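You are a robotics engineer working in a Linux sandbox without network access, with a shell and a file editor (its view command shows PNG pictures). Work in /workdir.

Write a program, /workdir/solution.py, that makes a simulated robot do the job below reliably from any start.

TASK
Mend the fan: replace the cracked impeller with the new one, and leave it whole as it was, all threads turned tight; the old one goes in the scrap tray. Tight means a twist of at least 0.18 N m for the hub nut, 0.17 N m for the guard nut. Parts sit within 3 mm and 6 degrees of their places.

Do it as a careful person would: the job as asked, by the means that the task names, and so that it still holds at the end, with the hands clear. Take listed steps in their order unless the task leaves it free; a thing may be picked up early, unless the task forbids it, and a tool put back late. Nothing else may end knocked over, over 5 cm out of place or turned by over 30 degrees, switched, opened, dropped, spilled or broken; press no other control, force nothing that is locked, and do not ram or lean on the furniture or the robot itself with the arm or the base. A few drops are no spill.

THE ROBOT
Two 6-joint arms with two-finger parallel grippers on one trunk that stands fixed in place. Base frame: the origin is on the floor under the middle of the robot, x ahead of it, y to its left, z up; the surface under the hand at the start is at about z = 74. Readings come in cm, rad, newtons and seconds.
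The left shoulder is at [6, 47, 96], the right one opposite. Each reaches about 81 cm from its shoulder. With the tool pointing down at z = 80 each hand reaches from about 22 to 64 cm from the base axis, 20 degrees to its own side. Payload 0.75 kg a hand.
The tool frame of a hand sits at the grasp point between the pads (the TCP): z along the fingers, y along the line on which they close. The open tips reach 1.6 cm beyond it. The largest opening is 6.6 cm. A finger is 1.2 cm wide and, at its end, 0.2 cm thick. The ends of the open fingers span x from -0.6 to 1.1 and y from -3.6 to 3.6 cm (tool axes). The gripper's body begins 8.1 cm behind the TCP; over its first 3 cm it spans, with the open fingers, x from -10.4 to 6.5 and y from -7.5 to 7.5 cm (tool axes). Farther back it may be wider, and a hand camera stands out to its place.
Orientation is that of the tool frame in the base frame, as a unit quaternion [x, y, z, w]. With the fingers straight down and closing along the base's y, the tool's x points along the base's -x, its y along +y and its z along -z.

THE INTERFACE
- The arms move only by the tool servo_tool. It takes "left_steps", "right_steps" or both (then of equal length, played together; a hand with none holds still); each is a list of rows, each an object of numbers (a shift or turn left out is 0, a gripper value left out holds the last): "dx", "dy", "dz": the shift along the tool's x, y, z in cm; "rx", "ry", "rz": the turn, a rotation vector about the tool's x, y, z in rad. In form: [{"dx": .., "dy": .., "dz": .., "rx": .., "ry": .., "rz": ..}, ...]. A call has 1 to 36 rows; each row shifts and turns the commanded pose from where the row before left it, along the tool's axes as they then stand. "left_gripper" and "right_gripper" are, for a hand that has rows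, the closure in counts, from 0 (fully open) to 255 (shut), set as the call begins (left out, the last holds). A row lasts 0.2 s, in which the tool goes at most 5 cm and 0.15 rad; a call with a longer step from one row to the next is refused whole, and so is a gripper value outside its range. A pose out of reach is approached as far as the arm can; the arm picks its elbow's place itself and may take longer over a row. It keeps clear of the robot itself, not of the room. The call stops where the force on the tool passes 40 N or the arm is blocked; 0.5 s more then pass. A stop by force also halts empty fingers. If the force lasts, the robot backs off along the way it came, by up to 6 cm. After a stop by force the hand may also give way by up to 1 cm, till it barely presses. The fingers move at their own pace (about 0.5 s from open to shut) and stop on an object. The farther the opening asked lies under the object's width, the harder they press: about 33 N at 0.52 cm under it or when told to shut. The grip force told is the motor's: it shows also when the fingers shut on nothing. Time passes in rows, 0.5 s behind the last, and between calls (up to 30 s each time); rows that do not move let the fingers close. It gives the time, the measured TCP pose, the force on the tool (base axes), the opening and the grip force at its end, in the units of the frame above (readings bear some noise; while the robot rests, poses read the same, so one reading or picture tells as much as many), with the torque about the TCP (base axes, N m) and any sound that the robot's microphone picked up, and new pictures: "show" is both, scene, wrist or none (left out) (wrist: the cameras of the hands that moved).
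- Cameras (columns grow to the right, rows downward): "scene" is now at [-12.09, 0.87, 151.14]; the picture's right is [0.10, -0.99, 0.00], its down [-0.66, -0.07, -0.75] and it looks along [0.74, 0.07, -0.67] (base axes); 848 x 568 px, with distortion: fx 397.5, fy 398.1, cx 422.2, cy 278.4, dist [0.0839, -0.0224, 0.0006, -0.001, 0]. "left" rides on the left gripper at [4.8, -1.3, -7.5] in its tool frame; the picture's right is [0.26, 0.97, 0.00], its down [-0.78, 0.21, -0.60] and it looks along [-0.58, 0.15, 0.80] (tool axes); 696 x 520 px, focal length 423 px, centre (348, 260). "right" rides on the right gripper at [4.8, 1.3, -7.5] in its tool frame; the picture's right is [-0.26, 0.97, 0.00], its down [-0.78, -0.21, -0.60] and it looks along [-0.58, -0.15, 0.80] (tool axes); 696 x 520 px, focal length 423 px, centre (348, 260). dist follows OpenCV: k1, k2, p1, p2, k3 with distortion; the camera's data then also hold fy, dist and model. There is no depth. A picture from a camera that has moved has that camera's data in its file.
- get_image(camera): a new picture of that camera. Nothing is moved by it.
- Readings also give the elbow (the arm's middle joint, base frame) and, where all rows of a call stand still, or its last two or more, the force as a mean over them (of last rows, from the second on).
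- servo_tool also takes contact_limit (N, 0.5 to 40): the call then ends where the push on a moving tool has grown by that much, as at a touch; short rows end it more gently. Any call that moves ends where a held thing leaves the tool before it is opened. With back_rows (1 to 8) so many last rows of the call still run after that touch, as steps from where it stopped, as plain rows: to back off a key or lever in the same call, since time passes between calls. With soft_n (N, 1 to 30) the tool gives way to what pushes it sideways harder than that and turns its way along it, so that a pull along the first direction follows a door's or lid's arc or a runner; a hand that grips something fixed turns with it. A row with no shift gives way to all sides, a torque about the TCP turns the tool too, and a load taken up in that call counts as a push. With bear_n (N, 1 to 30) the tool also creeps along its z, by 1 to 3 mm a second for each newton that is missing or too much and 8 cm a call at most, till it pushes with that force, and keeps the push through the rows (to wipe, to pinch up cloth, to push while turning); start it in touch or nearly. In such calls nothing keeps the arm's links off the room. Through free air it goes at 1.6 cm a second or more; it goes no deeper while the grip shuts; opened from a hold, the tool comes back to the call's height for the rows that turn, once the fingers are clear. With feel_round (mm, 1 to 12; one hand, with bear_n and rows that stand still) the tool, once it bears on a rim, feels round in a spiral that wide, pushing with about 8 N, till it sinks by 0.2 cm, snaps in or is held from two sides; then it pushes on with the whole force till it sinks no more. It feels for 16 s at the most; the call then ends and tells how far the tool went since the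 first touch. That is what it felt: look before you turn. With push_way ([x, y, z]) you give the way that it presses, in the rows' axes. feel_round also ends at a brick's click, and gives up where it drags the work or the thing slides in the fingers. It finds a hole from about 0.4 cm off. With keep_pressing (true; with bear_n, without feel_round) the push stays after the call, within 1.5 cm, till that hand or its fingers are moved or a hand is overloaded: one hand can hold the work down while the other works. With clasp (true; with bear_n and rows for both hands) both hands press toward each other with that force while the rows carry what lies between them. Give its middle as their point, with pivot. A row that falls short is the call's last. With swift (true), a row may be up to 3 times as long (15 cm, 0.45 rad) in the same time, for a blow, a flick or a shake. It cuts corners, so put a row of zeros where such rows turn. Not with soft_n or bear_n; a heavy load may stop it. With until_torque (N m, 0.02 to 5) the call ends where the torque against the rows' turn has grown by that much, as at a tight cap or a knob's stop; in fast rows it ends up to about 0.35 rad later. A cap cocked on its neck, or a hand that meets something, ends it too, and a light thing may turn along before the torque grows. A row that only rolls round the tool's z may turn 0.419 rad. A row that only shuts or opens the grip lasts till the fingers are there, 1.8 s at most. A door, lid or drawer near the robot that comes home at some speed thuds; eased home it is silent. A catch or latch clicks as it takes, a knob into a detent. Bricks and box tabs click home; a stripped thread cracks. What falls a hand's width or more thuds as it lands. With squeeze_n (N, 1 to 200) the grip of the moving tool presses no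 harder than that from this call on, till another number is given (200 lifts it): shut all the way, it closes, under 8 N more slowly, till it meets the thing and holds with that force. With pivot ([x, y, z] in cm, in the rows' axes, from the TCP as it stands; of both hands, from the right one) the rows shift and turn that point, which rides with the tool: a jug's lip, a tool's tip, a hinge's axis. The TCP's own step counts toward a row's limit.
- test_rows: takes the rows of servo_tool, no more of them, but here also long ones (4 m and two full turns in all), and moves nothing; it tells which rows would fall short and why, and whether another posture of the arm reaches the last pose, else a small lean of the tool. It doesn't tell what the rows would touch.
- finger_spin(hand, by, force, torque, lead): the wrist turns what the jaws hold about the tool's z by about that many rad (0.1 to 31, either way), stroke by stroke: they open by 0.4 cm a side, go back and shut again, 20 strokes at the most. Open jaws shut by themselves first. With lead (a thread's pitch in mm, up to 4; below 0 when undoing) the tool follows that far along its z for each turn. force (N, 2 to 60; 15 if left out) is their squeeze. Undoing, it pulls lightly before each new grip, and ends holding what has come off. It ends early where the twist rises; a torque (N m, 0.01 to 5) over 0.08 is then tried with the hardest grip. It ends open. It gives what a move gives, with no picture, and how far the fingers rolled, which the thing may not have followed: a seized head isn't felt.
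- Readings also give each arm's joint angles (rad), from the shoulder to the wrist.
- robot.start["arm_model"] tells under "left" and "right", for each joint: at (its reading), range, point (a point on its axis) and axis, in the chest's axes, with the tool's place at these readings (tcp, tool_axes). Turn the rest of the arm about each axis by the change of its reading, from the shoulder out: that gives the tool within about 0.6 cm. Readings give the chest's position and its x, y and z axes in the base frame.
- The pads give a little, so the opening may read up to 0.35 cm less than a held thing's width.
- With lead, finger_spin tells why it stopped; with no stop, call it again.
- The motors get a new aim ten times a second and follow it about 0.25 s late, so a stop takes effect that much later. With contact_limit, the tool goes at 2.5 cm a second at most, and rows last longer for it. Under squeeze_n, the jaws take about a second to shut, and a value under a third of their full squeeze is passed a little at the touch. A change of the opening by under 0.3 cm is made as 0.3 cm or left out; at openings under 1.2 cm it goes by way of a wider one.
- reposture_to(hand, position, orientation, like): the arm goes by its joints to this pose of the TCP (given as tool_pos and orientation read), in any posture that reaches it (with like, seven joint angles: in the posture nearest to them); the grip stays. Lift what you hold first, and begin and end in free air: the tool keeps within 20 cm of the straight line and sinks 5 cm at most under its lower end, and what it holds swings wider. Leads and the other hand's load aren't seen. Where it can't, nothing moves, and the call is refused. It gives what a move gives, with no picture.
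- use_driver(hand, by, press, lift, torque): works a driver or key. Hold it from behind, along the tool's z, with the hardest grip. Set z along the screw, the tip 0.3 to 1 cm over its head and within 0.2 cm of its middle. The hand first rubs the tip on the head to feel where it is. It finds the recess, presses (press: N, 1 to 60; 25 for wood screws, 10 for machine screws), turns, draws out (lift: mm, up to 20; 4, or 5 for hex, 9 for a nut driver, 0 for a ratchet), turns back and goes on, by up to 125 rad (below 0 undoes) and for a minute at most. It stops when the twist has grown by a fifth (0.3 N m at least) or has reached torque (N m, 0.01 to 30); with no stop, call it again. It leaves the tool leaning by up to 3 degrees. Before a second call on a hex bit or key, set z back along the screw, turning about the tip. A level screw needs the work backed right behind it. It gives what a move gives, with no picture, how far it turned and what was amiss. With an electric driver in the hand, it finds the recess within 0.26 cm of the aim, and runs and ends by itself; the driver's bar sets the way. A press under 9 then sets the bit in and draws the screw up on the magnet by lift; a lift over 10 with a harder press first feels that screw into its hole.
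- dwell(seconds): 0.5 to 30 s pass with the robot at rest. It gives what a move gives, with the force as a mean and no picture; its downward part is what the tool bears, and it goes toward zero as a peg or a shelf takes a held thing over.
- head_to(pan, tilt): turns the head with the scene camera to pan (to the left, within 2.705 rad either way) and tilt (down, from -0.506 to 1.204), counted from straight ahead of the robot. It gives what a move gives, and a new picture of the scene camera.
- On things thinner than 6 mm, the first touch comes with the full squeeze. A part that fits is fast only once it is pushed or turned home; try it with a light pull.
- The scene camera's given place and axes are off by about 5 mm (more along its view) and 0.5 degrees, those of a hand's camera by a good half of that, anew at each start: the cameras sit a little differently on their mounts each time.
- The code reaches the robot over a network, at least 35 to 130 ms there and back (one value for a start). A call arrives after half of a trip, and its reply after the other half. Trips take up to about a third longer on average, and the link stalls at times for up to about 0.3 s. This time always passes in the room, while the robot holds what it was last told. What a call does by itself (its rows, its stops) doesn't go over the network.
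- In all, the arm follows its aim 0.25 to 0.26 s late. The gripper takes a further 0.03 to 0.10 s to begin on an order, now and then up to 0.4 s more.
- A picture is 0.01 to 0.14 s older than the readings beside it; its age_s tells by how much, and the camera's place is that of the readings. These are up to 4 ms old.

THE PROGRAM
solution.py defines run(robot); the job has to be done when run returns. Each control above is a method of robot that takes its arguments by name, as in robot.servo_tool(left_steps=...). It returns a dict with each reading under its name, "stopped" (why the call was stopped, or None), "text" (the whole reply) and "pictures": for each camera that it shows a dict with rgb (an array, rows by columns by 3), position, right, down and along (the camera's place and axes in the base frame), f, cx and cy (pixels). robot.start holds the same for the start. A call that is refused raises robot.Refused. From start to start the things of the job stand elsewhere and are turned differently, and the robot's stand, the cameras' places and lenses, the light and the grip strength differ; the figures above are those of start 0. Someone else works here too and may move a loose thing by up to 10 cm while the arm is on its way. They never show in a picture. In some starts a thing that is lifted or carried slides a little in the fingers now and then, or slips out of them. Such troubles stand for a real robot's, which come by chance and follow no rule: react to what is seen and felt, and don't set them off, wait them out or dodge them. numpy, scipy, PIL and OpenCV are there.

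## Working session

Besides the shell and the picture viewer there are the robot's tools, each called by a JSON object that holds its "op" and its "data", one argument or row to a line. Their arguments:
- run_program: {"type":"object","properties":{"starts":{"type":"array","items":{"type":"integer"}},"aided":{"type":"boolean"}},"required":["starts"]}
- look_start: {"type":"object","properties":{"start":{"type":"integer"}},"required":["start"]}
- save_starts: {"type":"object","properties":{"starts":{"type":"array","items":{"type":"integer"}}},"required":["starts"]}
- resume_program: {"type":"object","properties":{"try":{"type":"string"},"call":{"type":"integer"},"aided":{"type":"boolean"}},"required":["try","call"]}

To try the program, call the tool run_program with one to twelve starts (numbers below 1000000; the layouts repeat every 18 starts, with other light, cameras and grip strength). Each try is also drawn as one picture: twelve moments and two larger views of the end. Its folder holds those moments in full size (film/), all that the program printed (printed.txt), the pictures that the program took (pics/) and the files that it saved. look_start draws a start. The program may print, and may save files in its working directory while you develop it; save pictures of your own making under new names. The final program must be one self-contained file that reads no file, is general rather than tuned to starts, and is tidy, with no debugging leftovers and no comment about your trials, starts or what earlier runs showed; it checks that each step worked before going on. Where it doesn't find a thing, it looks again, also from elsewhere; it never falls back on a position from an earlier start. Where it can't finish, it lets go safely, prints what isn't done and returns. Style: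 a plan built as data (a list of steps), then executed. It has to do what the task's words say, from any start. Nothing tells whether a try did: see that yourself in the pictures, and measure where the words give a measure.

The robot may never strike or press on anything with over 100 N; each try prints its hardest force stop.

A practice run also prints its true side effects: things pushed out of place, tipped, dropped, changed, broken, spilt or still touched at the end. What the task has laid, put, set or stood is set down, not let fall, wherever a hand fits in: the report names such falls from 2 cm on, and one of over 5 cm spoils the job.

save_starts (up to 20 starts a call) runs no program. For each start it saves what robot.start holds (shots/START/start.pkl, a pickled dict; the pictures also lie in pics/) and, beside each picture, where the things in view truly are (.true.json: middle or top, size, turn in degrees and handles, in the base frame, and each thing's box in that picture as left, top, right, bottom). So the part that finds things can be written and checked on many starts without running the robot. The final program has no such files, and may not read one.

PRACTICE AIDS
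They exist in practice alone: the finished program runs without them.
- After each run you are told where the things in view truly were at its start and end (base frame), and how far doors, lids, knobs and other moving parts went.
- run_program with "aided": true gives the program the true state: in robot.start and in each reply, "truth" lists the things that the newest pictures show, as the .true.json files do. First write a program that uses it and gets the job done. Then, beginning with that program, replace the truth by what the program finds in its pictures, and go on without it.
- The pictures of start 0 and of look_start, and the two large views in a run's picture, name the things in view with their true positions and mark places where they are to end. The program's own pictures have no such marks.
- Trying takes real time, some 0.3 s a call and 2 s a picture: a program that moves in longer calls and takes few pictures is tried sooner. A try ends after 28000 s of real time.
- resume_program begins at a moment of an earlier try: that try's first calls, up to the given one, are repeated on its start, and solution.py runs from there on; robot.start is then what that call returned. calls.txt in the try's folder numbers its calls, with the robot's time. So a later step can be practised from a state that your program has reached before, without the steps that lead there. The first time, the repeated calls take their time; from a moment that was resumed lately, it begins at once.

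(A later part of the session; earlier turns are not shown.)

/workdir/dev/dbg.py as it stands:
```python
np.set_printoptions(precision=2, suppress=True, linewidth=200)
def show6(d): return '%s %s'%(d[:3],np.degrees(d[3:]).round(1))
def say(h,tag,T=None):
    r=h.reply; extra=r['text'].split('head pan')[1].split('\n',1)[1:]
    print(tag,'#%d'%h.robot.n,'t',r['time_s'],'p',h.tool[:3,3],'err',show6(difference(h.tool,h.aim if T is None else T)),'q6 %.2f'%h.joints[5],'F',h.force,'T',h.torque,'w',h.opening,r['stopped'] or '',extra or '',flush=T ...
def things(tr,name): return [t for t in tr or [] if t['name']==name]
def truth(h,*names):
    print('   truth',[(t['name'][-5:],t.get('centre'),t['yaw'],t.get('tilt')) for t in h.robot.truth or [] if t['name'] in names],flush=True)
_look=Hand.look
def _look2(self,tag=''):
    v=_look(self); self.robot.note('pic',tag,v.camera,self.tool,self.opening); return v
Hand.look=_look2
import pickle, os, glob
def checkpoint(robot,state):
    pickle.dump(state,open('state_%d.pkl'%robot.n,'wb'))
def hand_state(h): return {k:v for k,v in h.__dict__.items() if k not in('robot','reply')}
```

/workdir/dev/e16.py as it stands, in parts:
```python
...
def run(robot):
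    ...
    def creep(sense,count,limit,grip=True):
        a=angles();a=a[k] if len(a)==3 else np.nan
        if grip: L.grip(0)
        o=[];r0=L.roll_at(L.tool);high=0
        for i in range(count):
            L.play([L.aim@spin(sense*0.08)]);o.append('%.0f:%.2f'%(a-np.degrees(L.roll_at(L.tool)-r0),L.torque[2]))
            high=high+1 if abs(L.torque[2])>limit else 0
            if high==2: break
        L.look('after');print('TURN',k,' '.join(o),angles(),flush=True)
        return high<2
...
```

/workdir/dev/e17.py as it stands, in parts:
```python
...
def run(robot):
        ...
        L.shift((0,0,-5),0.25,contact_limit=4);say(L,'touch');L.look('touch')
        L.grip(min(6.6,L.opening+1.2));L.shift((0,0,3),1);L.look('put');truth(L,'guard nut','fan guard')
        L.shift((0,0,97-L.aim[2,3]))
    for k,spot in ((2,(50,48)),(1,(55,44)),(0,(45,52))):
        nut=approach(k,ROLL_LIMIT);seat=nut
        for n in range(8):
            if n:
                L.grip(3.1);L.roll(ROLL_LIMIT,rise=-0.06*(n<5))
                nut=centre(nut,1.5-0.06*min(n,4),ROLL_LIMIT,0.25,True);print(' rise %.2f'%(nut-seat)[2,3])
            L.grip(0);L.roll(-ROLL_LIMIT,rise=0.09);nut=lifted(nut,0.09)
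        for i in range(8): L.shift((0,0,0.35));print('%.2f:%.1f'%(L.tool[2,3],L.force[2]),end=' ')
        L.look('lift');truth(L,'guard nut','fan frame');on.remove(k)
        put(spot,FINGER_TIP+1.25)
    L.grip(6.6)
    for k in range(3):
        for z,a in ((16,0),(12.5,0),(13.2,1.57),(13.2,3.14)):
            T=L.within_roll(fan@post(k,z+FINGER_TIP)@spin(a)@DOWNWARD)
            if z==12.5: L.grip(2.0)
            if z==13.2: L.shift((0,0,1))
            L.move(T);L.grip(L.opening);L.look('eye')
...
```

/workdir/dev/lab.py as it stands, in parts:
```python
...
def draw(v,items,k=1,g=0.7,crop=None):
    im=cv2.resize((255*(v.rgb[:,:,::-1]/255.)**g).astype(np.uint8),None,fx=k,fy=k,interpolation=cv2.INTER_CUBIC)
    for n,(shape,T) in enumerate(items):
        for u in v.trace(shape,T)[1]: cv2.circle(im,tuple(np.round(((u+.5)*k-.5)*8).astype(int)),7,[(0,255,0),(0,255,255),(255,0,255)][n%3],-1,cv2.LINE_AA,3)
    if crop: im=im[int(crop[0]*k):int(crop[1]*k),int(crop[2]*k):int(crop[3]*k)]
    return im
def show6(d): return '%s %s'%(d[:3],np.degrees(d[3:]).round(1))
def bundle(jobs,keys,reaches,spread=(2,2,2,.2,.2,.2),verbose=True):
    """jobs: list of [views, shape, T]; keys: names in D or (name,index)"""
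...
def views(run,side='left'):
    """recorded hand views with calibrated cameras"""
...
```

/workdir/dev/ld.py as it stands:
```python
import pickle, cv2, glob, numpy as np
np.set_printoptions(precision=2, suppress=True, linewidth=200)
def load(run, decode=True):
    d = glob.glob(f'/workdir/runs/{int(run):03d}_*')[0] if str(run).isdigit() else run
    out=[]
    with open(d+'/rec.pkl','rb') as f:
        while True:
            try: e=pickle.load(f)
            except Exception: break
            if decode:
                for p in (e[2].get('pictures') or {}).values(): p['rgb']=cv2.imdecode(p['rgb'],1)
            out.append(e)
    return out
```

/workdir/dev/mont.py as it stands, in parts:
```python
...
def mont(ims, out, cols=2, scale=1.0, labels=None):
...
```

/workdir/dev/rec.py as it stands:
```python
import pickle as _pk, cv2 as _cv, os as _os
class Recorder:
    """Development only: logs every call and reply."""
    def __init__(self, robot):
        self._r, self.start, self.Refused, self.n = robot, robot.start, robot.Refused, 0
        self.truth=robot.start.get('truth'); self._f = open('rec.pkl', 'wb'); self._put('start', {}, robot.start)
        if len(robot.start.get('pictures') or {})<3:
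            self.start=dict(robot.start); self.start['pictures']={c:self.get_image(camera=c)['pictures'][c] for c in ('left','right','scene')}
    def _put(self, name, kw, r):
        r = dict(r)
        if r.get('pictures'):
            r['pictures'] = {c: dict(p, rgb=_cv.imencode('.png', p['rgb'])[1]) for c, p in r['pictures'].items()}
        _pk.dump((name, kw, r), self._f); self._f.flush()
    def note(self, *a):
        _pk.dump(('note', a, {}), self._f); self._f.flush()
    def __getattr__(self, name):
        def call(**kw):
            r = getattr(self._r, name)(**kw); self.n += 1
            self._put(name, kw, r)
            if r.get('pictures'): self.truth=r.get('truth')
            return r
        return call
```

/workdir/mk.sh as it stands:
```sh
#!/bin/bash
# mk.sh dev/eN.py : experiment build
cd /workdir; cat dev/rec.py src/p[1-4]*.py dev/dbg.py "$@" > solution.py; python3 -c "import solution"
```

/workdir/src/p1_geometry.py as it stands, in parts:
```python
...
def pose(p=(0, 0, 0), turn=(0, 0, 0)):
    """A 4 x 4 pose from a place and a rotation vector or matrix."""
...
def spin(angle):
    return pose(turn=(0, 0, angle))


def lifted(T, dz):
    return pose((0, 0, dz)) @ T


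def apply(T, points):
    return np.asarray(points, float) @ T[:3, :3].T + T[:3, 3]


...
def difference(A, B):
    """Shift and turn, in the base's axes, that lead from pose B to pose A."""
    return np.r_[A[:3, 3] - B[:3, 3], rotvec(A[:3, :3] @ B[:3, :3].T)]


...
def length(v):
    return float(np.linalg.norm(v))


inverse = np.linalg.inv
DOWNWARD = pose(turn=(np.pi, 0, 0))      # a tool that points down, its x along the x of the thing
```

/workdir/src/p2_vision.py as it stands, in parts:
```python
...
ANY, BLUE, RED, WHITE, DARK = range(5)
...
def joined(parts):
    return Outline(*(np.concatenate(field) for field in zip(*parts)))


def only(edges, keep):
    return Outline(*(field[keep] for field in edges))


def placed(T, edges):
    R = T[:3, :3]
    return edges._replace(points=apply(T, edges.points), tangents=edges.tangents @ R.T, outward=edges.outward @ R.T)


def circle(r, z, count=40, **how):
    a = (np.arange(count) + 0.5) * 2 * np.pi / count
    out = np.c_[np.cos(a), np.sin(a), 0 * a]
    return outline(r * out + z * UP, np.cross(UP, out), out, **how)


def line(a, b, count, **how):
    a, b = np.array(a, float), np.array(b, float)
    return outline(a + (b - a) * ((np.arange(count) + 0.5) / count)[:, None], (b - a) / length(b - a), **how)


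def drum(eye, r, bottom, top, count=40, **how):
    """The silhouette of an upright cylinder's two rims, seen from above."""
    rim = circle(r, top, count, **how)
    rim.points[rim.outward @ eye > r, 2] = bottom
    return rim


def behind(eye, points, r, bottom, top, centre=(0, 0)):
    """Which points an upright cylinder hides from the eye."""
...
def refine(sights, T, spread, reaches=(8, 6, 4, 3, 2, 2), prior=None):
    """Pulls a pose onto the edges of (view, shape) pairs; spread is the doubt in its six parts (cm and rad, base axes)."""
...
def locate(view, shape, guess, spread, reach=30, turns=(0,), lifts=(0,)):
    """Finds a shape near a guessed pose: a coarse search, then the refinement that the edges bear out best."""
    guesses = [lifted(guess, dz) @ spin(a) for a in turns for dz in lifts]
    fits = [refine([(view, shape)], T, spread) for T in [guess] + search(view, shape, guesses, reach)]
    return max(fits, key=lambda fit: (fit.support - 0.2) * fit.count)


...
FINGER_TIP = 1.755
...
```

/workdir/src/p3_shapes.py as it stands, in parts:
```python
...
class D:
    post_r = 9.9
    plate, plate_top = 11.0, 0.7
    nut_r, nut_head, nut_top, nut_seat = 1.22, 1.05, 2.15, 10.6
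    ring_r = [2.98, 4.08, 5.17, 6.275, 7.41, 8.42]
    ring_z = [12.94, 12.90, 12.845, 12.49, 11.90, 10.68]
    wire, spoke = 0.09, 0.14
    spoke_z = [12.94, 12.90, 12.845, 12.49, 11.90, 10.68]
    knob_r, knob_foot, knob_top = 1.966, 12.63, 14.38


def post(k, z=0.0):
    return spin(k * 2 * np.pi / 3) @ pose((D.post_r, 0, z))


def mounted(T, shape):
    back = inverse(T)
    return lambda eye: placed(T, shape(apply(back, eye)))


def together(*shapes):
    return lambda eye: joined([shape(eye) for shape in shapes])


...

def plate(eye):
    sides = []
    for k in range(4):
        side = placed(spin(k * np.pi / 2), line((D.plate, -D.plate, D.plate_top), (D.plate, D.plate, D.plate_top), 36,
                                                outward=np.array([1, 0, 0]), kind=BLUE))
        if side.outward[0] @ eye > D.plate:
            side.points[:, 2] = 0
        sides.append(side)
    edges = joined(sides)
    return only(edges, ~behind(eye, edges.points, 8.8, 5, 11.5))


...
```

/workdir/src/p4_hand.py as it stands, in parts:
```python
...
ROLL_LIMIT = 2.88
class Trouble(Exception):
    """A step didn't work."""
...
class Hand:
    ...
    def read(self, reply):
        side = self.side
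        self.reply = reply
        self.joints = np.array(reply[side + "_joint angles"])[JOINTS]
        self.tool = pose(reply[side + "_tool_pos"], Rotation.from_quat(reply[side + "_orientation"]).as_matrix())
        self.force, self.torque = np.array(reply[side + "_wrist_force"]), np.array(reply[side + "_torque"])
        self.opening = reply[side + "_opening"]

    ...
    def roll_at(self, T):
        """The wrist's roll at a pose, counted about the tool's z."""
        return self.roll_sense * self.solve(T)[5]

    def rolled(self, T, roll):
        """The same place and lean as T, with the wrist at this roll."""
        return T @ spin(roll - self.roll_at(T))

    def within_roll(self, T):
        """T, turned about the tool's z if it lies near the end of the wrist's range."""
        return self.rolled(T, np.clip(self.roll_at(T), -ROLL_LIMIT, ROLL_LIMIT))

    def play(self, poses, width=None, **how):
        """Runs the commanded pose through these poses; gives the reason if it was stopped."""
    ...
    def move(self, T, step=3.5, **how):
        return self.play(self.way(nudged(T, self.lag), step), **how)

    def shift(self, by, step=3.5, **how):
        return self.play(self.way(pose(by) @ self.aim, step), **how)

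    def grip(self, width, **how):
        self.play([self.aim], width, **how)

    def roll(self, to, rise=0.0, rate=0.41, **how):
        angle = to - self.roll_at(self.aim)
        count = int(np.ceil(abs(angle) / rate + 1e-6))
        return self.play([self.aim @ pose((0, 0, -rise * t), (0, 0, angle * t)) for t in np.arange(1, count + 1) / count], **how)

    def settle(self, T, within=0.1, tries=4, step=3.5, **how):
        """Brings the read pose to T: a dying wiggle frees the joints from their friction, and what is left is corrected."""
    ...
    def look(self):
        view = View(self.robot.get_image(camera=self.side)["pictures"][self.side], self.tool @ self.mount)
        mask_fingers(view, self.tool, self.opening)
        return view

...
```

View /workdir/v/b.png

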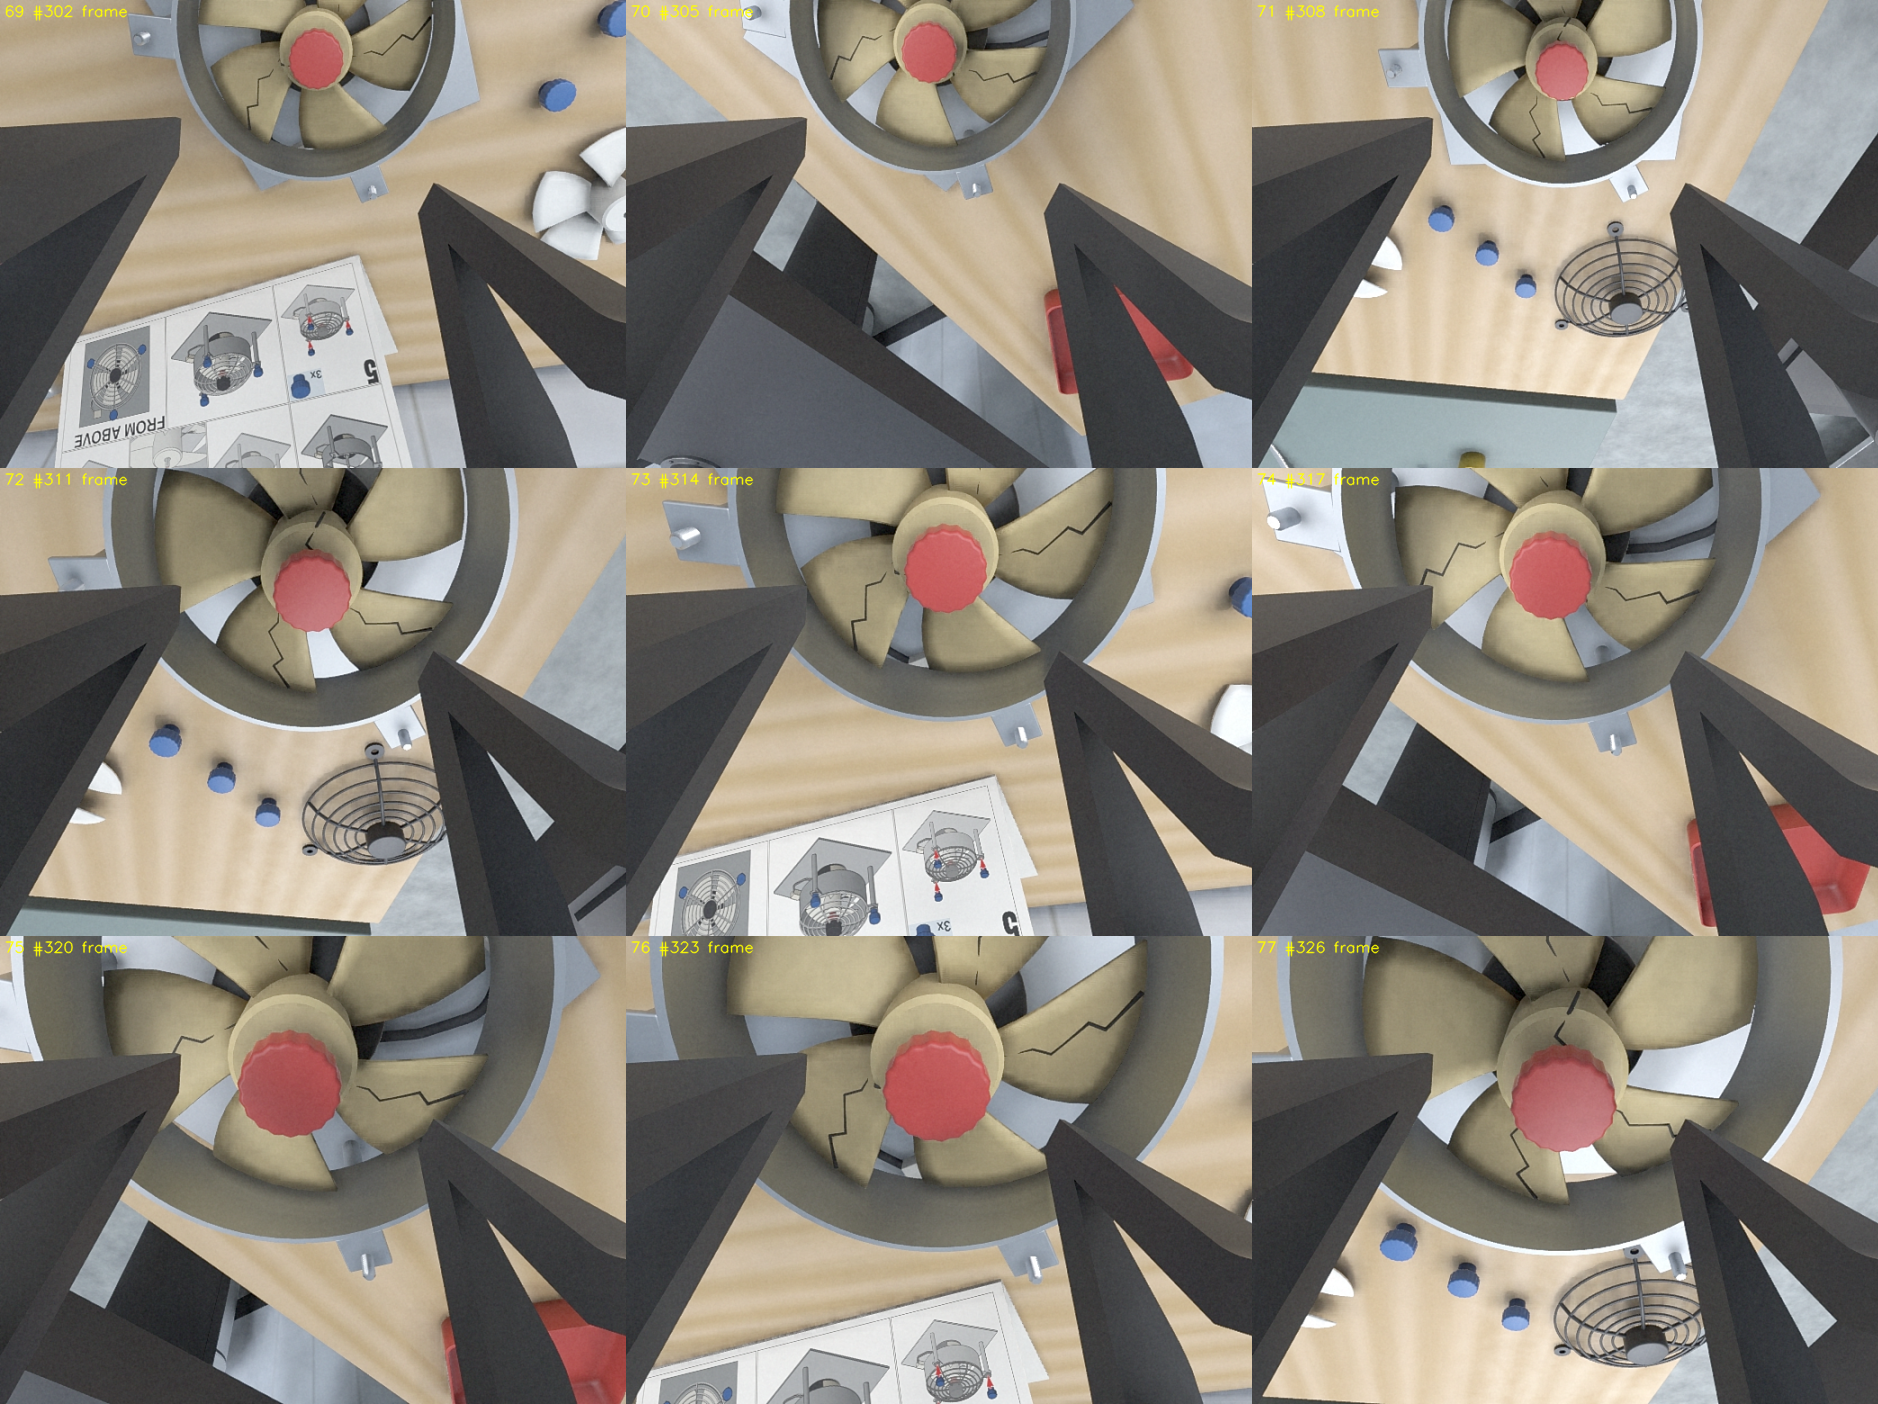

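View /workdir/v/a.png

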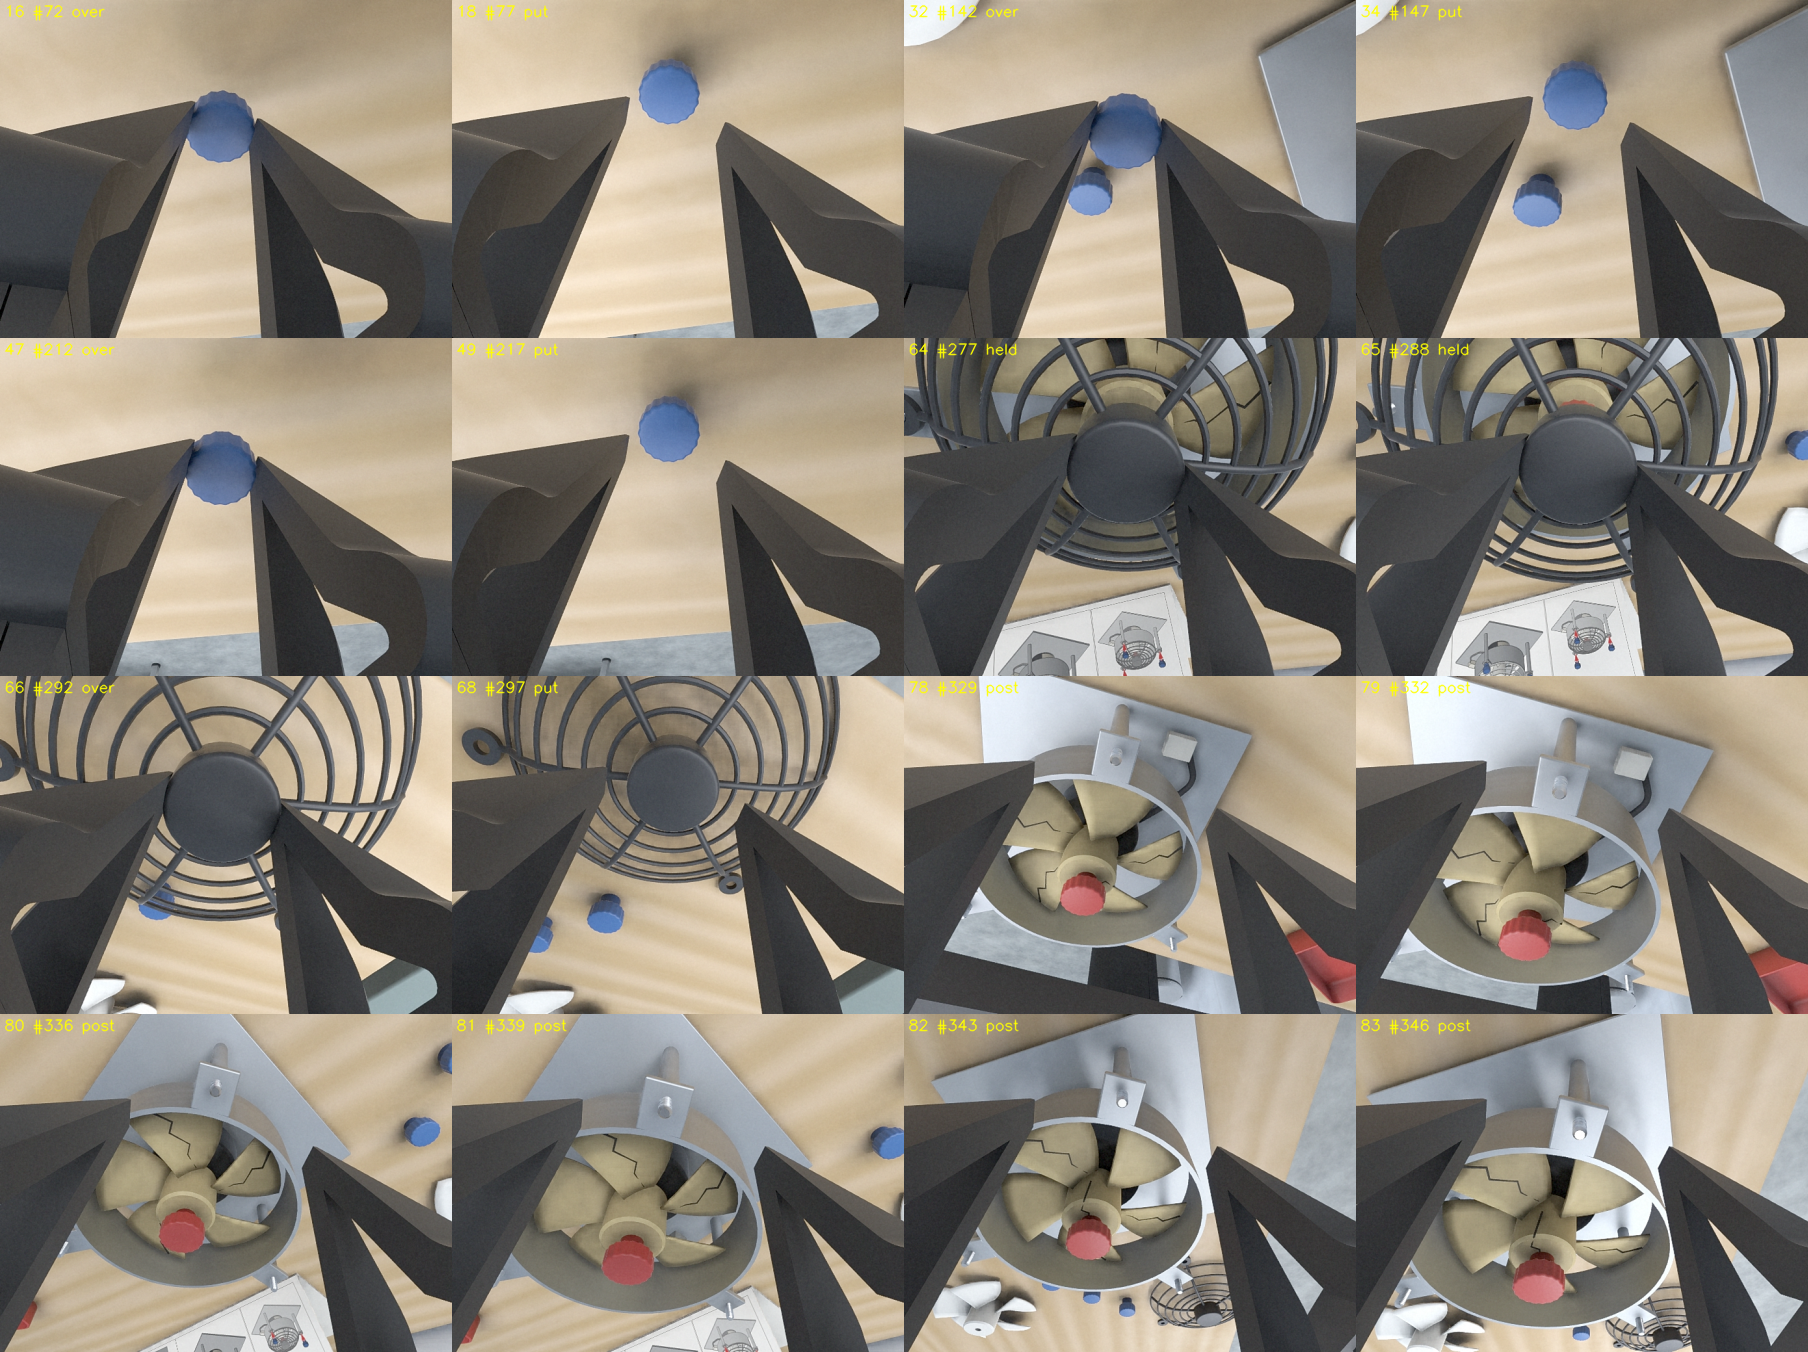

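```bash
cd /workdir
cat > dev/m4.py <<'E'
from lab import *
V=[v for v in views('runs/022_start10') if v.tag in('frame','post')]
fan=pickle.load(open('runs/022_start10/state_347.pkl','rb'))['fan']
D.rim_in,D.rim_out,D.rim_top=8.1,8.4,10.3
D.lug_w,D.lug_end,D.lug_top=1.0,10.9,10.3
D.stud_r,D.stud_top=0.3,11.4
D.hn_r,D.hn_head,D.hn_top=1.48,11.0,12.1
D.fl_r,D.fl_top=2.0,9.9
def frame(eye):
    parts=[circle(D.rim_out,D.rim_top,90),circle(D.rim_in,D.rim_top,90)]
    for k in range(3):
        P=post(k);e=apply(inverse(P),eye);x0,x1=D.rim_out+0.15-D.post_r,D.lug_end-D.post_r
        l=[line((x0,s*D.lug_w,D.lug_top),(x1,s*D.lug_w,D.lug_top),10) for s in(-1,1)]+[line((x1,-D.lug_w,D.lug_top),(x1,D.lug_w,D.lug_top),10)]
        l.append(circle(D.stud_r,D.stud_top,10))
        parts.append(placed(P,joined(l)))
    return joined(parts)
def hub(eye): return drum(eye,D.hn_r,D.hn_head,D.hn_top,40,kind=RED,weight=2)
def fl(eye):
    c=circle(D.fl_r,D.fl_top,30);return only(c,~behind(eye,c.points,D.hn_r+.1,D.hn_head,D.hn_top))
def pl(eye):
    e=plate(eye);return only(e,~behind(eye,e.points,8.6,4.5,10.3))
sh=together(frame,hub,pl,fl)
jobs=[]
for v in V:
    f=locate(v,sh,fan,(1,1,1,.06,.06,.1),24);jobs.append([[v],sh,f.pose])
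keys=['rim_in','rim_out','rim_top','lug_w','lug_end','lug_top','stud_r','stud_top','hn_r','hn_head','hn_top','fl_r','fl_top']
bundle(jobs,keys,(6,5,4,3,3,2,2,2))
for (v,),s,T in jobs:
    f=refine([(v,s)],T,(1,1,1,.06,.06,.1),(2,2));print(v.n,'%.2f'%f.support,f.count,show6(difference(T@pose((0,0,10)),fan@pose((0,0,10)))))
mont([draw(jobs[i][0][0],[(sh,jobs[i][2])],1.3) for i in (0,4,7,10)],'v/a.png',2,1,None)
E
python3 dev/m4.py
```

```text
rim_in 8.112
rim_out 8.427
rim_top 10.145
lug_w 1.065
lug_end 10.794
lug_top 10.119
stud_r 0.23
stud_top 11.341
hn_r 1.474
hn_head 10.989
hn_top 12.019
fl_r 2.065
fl_top 9.961
302 0.86 268 [0.01 0.22 0.04] [ 0.  -0.3  0.4]
305 0.89 257 [-0.23  0.29  0.01] [ 0.4 -0.5  0.6]
308 0.85 266 [-0.01  0.47  0.02] [-0.3 -0.9  0.5]
311 0.88 204 [-0.06  0.24  0.07] [ 0.3 -0.7  0.3]
314 0.87 230 [0.01 0.06 0.06] [-0.2 -0.5  0.3]
317 0.87 235 [-0.18  0.09  0.05] [ 0.1 -0.2  0.4]
320 0.82 185 [-0.18 -0.    0.09] [ 0.  -0.2  0.2]
323 0.87 183 [ 0.   -0.02  0.08] [-0.2 -0.5  0.2]
326 0.87 173 [-0.06  0.14  0.09] [ 0.3 -0.8  0.1]
329 0.91 336 [-0.28  0.19  0.1 ] [ 0.2 -0.2  0.4]
332 0.91 334 [-0.27  0.12  0.09] [ 0.1 -0.2  0.4]
336 0.89 333 [-0.28 -0.18 -0.14] [-0.2 -0.2  0.1]
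339 0.92 323 [-0.26 -0.23 -0.11] [-0.1 -0.2  0. ]
343 0.89 356 [0.3  0.23 0.28] [ 0.2 -1.   0.2]
346 0.89 346 [0.28 0.17 0.3 ] [ 0.2 -1.1  0. ]
```

View /workdir/v/a.png

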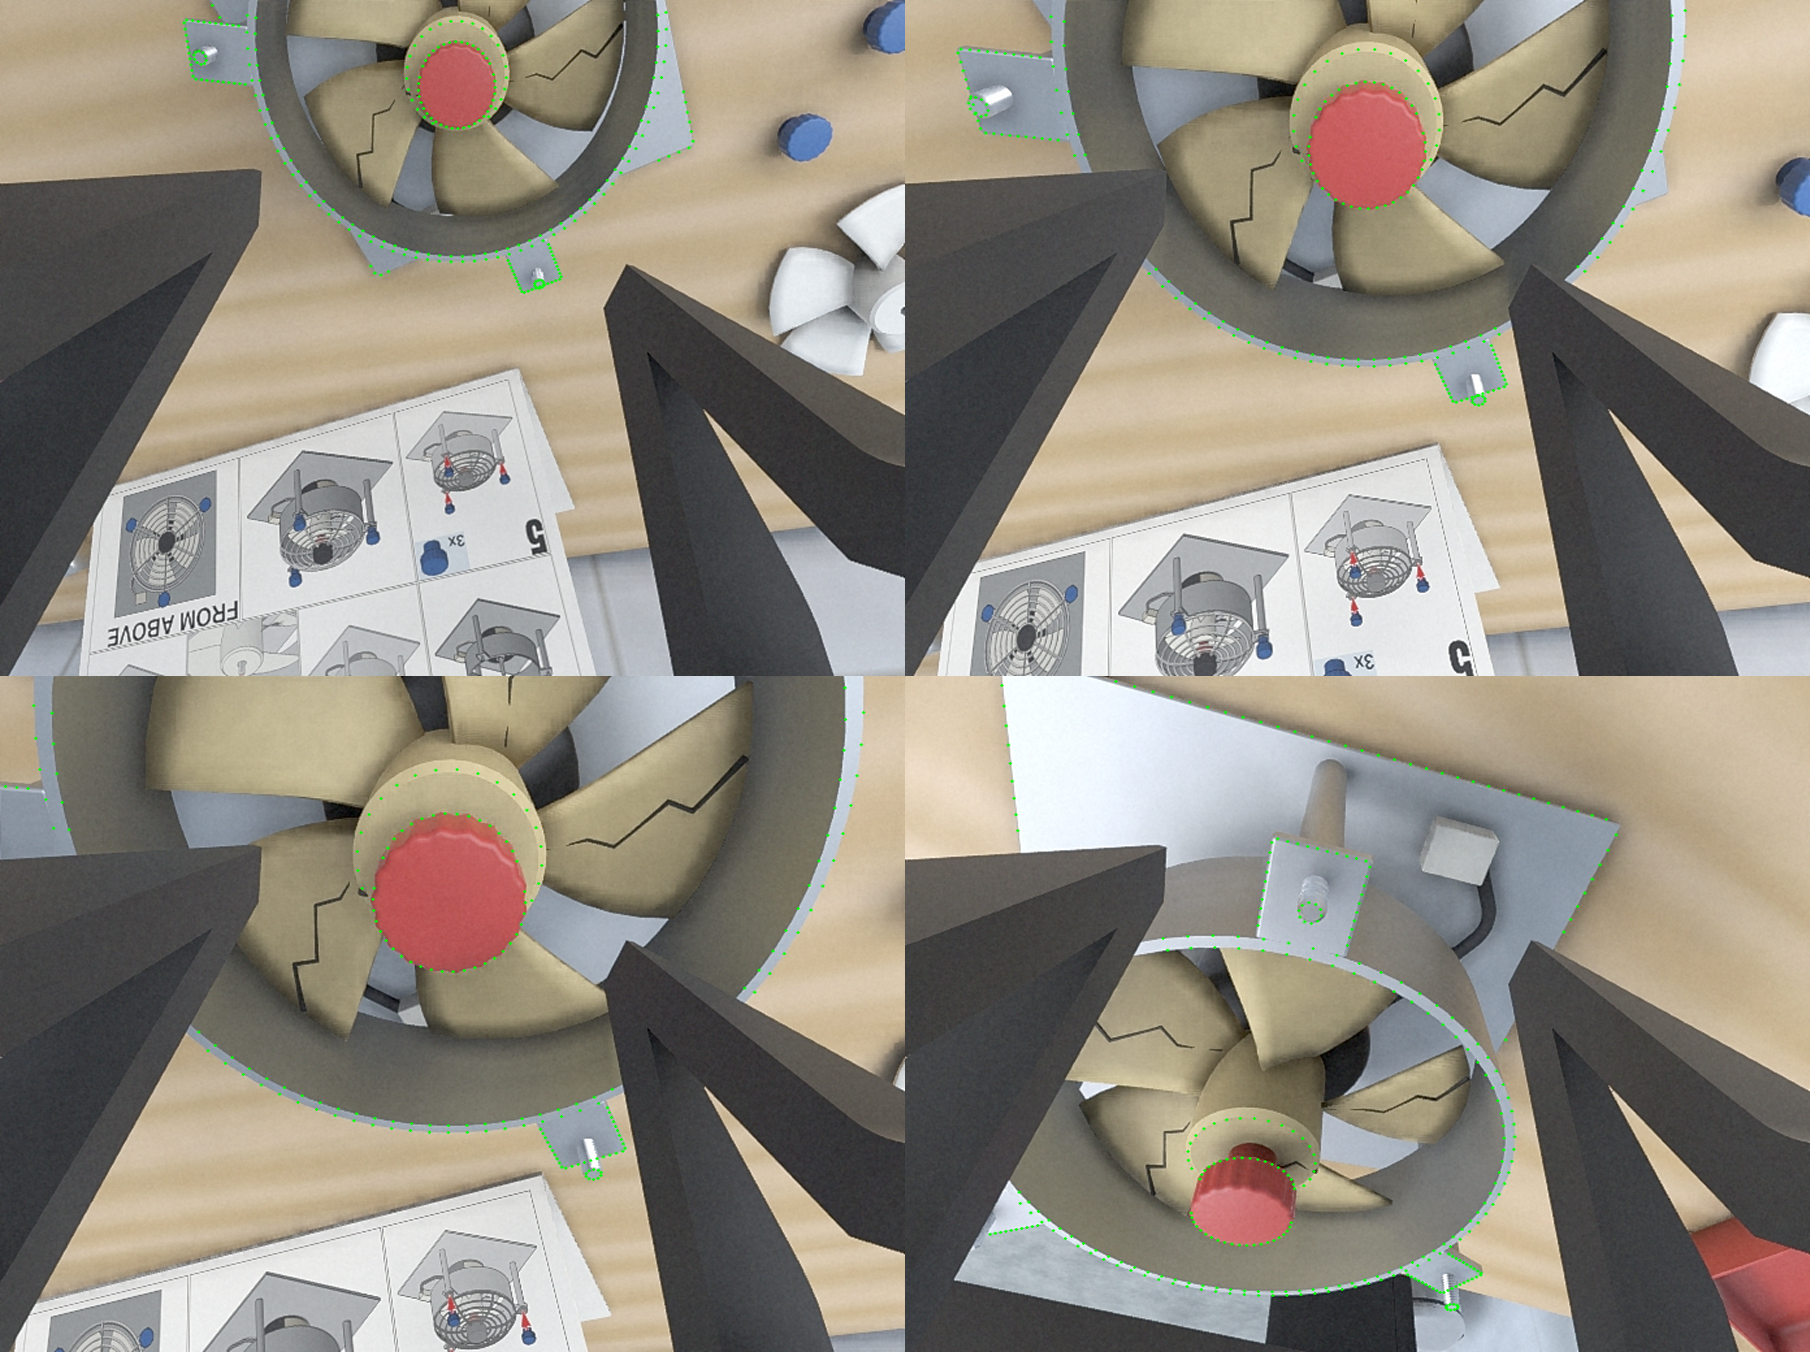

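```bash
cd /workdir; python3 - <<'E'
s=open('src/p3_shapes.py').read()
s=s.replace("""    knob_r, knob_foot, knob_top = 1.966, 12.63, 14.38
""","""    knob_r, knob_foot, knob_top = 1.966, 12.63, 14.38
    rim_in, rim_out, rim_top = 8.112, 8.427, 10.14
    lug_half, lug_end = 1.065, 10.8
    stud_r, stud_top = 0.23, 11.35
    hub_nut_r, hub_nut_head, hub_nut_top, hub_seat = 1.474, 1.08, 2.11, 9.91
    hub_r, hub_top, hub_foot = 2.065, 4.15, 5.8
""")
s=s.replace("""def plate(eye):""","""def hub_nut(eye):
    return drum(eye, D.hub_nut_r, D.hub_nut_head, D.hub_nut_top, 40, kind=RED, weight=2.0)


def hub(eye):
    return circle(D.hub_r, D.hub_top, 40)


def frame(eye):
    parts = [circle(D.rim_out, D.rim_top, 90), circle(D.rim_in, D.rim_top, 90)]
    root, end = D.rim_out + 0.15 - D.post_r, D.lug_end - D.post_r
    corners = [(x, side * D.lug_half, D.rim_top) for x, side in ((root, -1), (end, -1), (end, 1), (root, 1))]
    lug = joined([line(a, b, 10) for a, b in zip(corners, corners[1:])] + [circle(D.stud_r, D.stud_top, 10)])
    return joined(parts + [placed(post(k), lug) for k in range(3)] + [plate(eye)])


def plate(eye):""")
open('src/p3_shapes.py','w').write(s)
E
cat >> dev/dbg.py <<'E'
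def restore(robot,path,side='left',key='L'):
    st=pickle.load(open('/workdir/runs/'+path,'rb'));h=Hand(robot,side);h.__dict__.update(st[key]);return h,st
E
cat > dev/e18.py <<'E'
FANSP=(1,1,1,.06,.06,.1)
NUTSP=(.4,.4,.3,.001,.001,.001)
def run(robot):
    robot=Recorder(robot)
    L,st=restore(robot,'022_start10/state_347.pkl');fan=st['fan']
    def centre(nut,z,roll,tol=0.15,look_first=False):
        for i in range(4):
            def goal(): return L.rolled(nut@pose((0,0,z+FINGER_TIP))@DOWNWARD,roll)@pose((0.05,0,0))
            if i or not look_first: L.settle(goal(),tol,tries=2)
            f=locate(L.look('open'),hub_nut,nut,NUTSP,18)
            if f.support<0.5: raise Trouble('lost')
            nut=f.pose;e=difference(L.tool,goal())
            if length(e[:2])<tol and abs(e[2])<1.5*tol: break
        print('  c',i,e[:3],end='')
        return nut
    def put(xy,below):
        L.shift((0,0,97-L.aim[2,3]))
        T=L.rolled(pose(np.r_[xy,97],fan[:3,:3])@DOWNWARD,L.roll_at(L.aim)*0.9);L.move(T);L.look('carry')
        L.move(lifted(T,74+below+2.5-97));say(L,'over');L.look('over')
        for i in range(18):
            L.shift((0,0,-0.3));print('%.2f:%.1f'%(L.tool[2,3],L.force[2]),end=' ')
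            if L.force[2]>8: break
        L.look('touch')
        L.grip(min(6.6,L.opening+1.2));L.shift((0,0,5),1);L.look('put');truth(L,'hub nut','cracked impeller')
        L.shift((0,0,97-L.aim[2,3]))
    L.move(L.rolled(fan@pose((0,0,17))@DOWNWARD,ROLL_LIMIT),width=4.0)
    f=locate(L.look('frame'),together(frame,mounted(pose((0,0,D.hub_seat)),hub_nut)),fan,FANSP,24);fan=f.pose
    nut=fan@pose((0,0,D.hub_seat));nut=centre(nut,2.7,ROLL_LIMIT,0.2);nut=centre(nut,1.1,ROLL_LIMIT);seat=nut
    L.grip(0);o=[];r0=L.roll_at(L.tool)
    for i in range(14):
        L.play([L.aim@spin(-0.08)]);o.append('%.0f:%.2f'%(-np.degrees(L.roll_at(L.tool)-r0),L.torque[2]))
        if i>2 and abs(L.torque[2])>0.4: break
    print(' '.join(o),L.opening);L.look('turn');truth(L,'hub nut','cracked impeller','fan frame')
    if abs(L.torque[2])>0.3: return
    L.roll(-ROLL_LIMIT,rise=0.1)
    for n in range(11):
        L.grip(4.0);L.roll(ROLL_LIMIT)
        nut=centre(nut,1.1,ROLL_LIMIT,0.25,True);print(' rise %.2f'%(nut-seat)[2,3]);truth(L,'hub nut','cracked impeller')
        if n==1 and (nut-seat)[2,3]<0.08: return
        L.grip(0);L.roll(-ROLL_LIMIT,rise=0.1);nut=lifted(nut,0.1)
    for i in range(10):
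        L.shift((0,0,0.35));print('%.2f:%.1f'%(L.tool[2,3],L.force[2]),end=' ')
        if L.force[2]<-8: return
    L.look('lift');truth(L,'hub nut')
    put((58,37),FINGER_TIP+1.0)
    checkpoint(robot,dict(L=hand_state(L),fan=fan))
    L.grip(5.6)
    for z,r in ((19,2),(15,2),(15,0),(15,-2),(12.5,-2),(12.5,0),(12.5,2)):
        L.move(L.rolled(fan@pose((0,0,z))@DOWNWARD,r));L.grip(5.6);L.look('shaft')
    f=locate(L.look('hub'),together(frame,mounted(pose((0,0,D.hub_foot)),hub)),fan,FANSP,24);fan=f.pose
    T=L.rolled(fan@pose((0,0,8.7+FINGER_TIP))@DOWNWARD,2);L.settle(T,0.15);say(L,'hub',T);L.grip(0);L.look('held');say(L,'held')
    for i in range(16):
        L.shift((0,0,0.4));print('%.2f:%.1f'%(L.tool[2,3],L.force[2]),end=' ')
        if L.force[2]<-16: return
    L.look('held');truth(L,'cracked impeller','fan frame')
    put((32,3),FINGER_TIP+2.9)
    checkpoint(robot,dict(L=hand_state(L),fan=fan))
    L.grip(6.6)
    for z,r in ((19,2),(15,2),(15,0),(15,-2),(12.5,-2),(12.5,0),(12.5,2)):
        L.move(L.rolled(fan@pose((0,0,z))@DOWNWARD,r));L.grip(6.6);L.look('bare')
    L.shift((0,0,6))
    for k in range(3):
        L.move(L.within_roll(fan@post(k,15)@pose((-3,0,0))@DOWNWARD));L.grip(6.6);L.look('bare')
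    L.shift((0,0,4))
    for z,a in ((92,0),(86,0),(82,0),(82,1.5),(82,-1.5)):
        L.move(pose((65.5,50.6,z))@pose(turn=(0,-0.25,0))@spin(a)@DOWNWARD@spin(np.pi));L.grip(6.6);L.look('new')
    L.shift((0,0,10))
    checkpoint(robot,dict(L=hand_state(L),fan=fan))
E
./mk.sh dev/e18.py; tail -1 runs/022_start10/calls.txt
```

```text
585 854.4 s servo_tool
```

{"op": "resume_program", "data": {
  "try": "022_start10",
  "call": 585,
  "aided": true
}}

```text
start 10: the program ran to its end; ended at 1168 s after 235 calls; force stops 0; side effects: none; picture: runs/023_start10/film.png
truly, at the start (base frame, cm): fan frame middle [44.7, 23.4, 79.7], turned -74.0 degrees; new impeller middle [67.6, 50.6, 76.0], turned -39.0 degrees; fan guard middle [45.7, 23.7, 86.3], turned -74.0 degrees; hub nut middle [44.7, 23.4, 85.0], turned -74.0 degrees; guard nut middle [54.2, 26.1, 85.7], turned -74.0 degrees; guard nut middle [37.6, 30.3, 85.7], turned -74.0 degrees; guard nut middle [42.3, 13.8, 85.7], turned -74.0 degrees; cracked impeller middle [44.7, 23.4, 81.8], turned -74.0 degrees; fan scrap top [43.4, -19.7, 74.4], turned -112.0 degrees; scrap tray middle [43.4, -19.7, 75.7], turned -112.0 degrees
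truly, at the end (base frame, cm): fan frame middle [46.2, 24.8, 79.7], turned -78.0 degrees; new impeller middle [67.6, 50.6, 76.0], turned -39.0 degrees; fan guard middle [33.9, 52.8, 76.0], turned -41.0 degrees; hub nut middle [58.4, 36.6, 75.1], turned -87.0 degrees; guard nut middle [45.2, 52.0, 75.1], turned -169.0 degrees; guard nut middle [55.4, 43.7, 75.1], turned -166.0 degrees; guard nut middle [50.4, 47.7, 75.1], turned -150.0 degrees; cracked impeller middle [31.4, 3.0, 76.0], turned -97.0 degrees; fan scrap top [43.4, -19.7, 74.4], turned -112.0 degrees; scrap tray middle [43.4, -19.7, 75.7], turned -112.0 degrees
 [46.3, 24.8, 85.3], -171.0, 0), ('eller', [46.3, 24.8, 81.8], -78.0, 0)]
  c 0 [-0.04  0.11  0.03] rise 0.35
   truth [('b nut', [46.3, 24.8, 85.4], 158.0, 0), ('eller', [46.3, 24.8, 81.8], -78.0, 0)]
  c 0 [-0.02  0.07  0.06] rise 0.45
   truth [('b nut', [46.3, 24.8, 85.5], 127.0, 0), ('eller', [46.3, 24.8, 81.8], -78.0, 0)]
  c 0 [-0.01  0.06  0.07] rise 0.55
   truth [('b nut', [46.3, 24.8, 85.5], 97.0, 0), ('eller', [46.3, 24.8, 81.8], -78.0, 0)]
  c 0 [-0.03  0.08  0.14] rise 0.60
   truth [('b nut', [46.2, 24.8, 85.6], 66.0, 0), ('eller', [46.3, 24.8, 81.8], -78.0, 0)]
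  c 0 [-0.07  0.03  0.24] rise 0.60
   truth [('b nut', [46.2, 24.8, 85.6], 34.0, 0), ('eller', [46.3, 24.8, 81.8], -78.0, 0)]
  c 1 [-0.06  0.01  0.13] rise 0.57
   truth [('b nut', [46.3, 24.8, 85.6], 4.0, 0), ('eller', [46.3, 24.8, 81.8], -78.0, 0)]
  c 0 [0.02 0.02 0.12] rise 0.61
   truth [('b nut', [46.3, 24.9, 85.6], -27.0, 0), ('eller', [46.3, 24.8, 81.8], -78.0, 0)]
  c 0 [ 0.01 -0.01  0.23] rise 0.59
   truth [('b nut', [46.2, 24.8, 85.6], -58.0, 0), ('eller', [46.3, 24.8, 81.8], -78.0, 0)]
87.46:-0.8 87.59:-2.7 87.81:-2.3 88.14:-1.5 88.49:-2.0 88.84:-2.2 89.20:-1.4 89.51:-1.0 89.87:-1.5 90.24:-2.2    truth [('b nut', [46.1, 24.9, 88.5], -88.0, 1)]
over #103 t 1019.6 p [58.22 36.73 79.93] err [-0.14 -0.11  0.3 ] [ 0.4  0.5 -0.6] q6 2.59 F [-0.4  0.1  1.1] T [0.01 0.   0.  ] w 2.79  
79.56:0.5 79.27:0.9 78.96:0.3 78.61:0.4 78.32:0.4 78.08:0.1 77.72:0.5 77.44:1.1 77.17:0.5 76.97:4.5 76.97:6.8 76.96:10.3    truth [('b nut', [58.4, 36.6, 75.1], -87.0, 0), ('eller', [46.3, 24.8, 81.8], -78.0, 0)]
hub #145 t 1070.8 p [46.42 25.28 84.31] err [ 0.1   0.08 -0.01] [-0.  -0.2 -0.1] q6 -2.00 F [ 0.  -0.1  0.7] T [-0.02  0.03  0.03] w 5.61  
held #147 t 1072.3 p [46.43 25.19 84.33] err [-0.25  0.15 -0.37] [ 1.   1.  -0.5] q6 -2.00 F [ 1.9 -1.6  0.6] T [0.02 0.05 0.02] w 4.26  
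84.33:-2.4 84.45:-4.1 84.67:-4.6 85.10:-4.3 85.52:-3.5 85.87:-3.7 86.31:-3.6 86.67:-4.1 87.05:-3.8 87.37:-3.9 87.89:-3.2 88.13:-4.0 88.53:-3.4 88.93:-3.8 89.37:-2.2 89.58:-1.9    truth [('frame', [46.2, 24.8, 79.7], -78.0, 0), ('eller', [45.8, 25.1, 87.2], -79.0, 1)]
over #168 t 1090.6 p [31.99  3.25 81.44] err [-0.27  0.49 -0.1 ] [ 0.9  0.4 -0.6] q6 -1.80 F [-0.4 -0.2  0. ] T [ 0.03 -0.02  0.  ] w 4.26  
81.10:-0.4 80.74:0.2 80.46:0.9 80.18:0.5 79.92:2.1 79.60:0.6 79.31:0.0 78.98:0.8 78.61:0.1 78.39:1.0 78.36:6.3 78.36:9.9    truth [('b nut', [58.4, 36.6, 75.1], -87.0, 0), ('eller', [31.4, 3.0, 76.0], -97.0, 0)]
```

```bash
cd /workdir; cut -c1-250 runs/023_start10/printed.txt | head -8; python3 dev/sh.py runs/023_start10 -t shaft,bare,held,carry -c 0,440,60,640 -s 0.64 -n 5 -g 0.7; cp v/a.png v/b.png; python3 dev/sh.py runs/023_start10 -t new,put -c 0,520,0,696 -s 0.68 -n 4 -g 1.2
```

```text
  c 1 [0.05 0.04 0.04]  c 0 [-0.1   0.02  0.01]4:-0.13 9:-0.11 13:-0.08 18:-0.01 22:-0.05 27:-0.09 32:-0.06 36:-0.07 41:-0.09 46:-0.06 50:-0.08 55:-0.03 59:-0.04 63:-0.13 2.82
   truth [('frame', [46.3, 24.8, 79.7], -78.0, 0), ('b nut', [46.3, 24.8, 85.0], -15.0, 0), ('eller', [46.3, 24.8, 81.8], -78.0, 0)]
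  c 0 [-0.04  0.18 -0.02] rise 0.13
   truth [('b nut', [46.3, 24.8, 85.1], -109.0, 0), ('eller', [46.3, 24.8, 81.8], -78.0, 0)]
  c 0 [0.08 0.06 0.03] rise 0.17
   truth [('b nut', [46.3, 24.8, 85.2], -140.0, 0), ('eller', [46.3, 24.8, 81.8], -78.0, 0)]
  c 0 [-0.    0.04  0.01] rise 0.29
   truth [('b nut', [46.3, 24.8, 85.3], -171.0, 0), ('eller', [46.3, 24.8, 81.8], -78.0, 0)]
```

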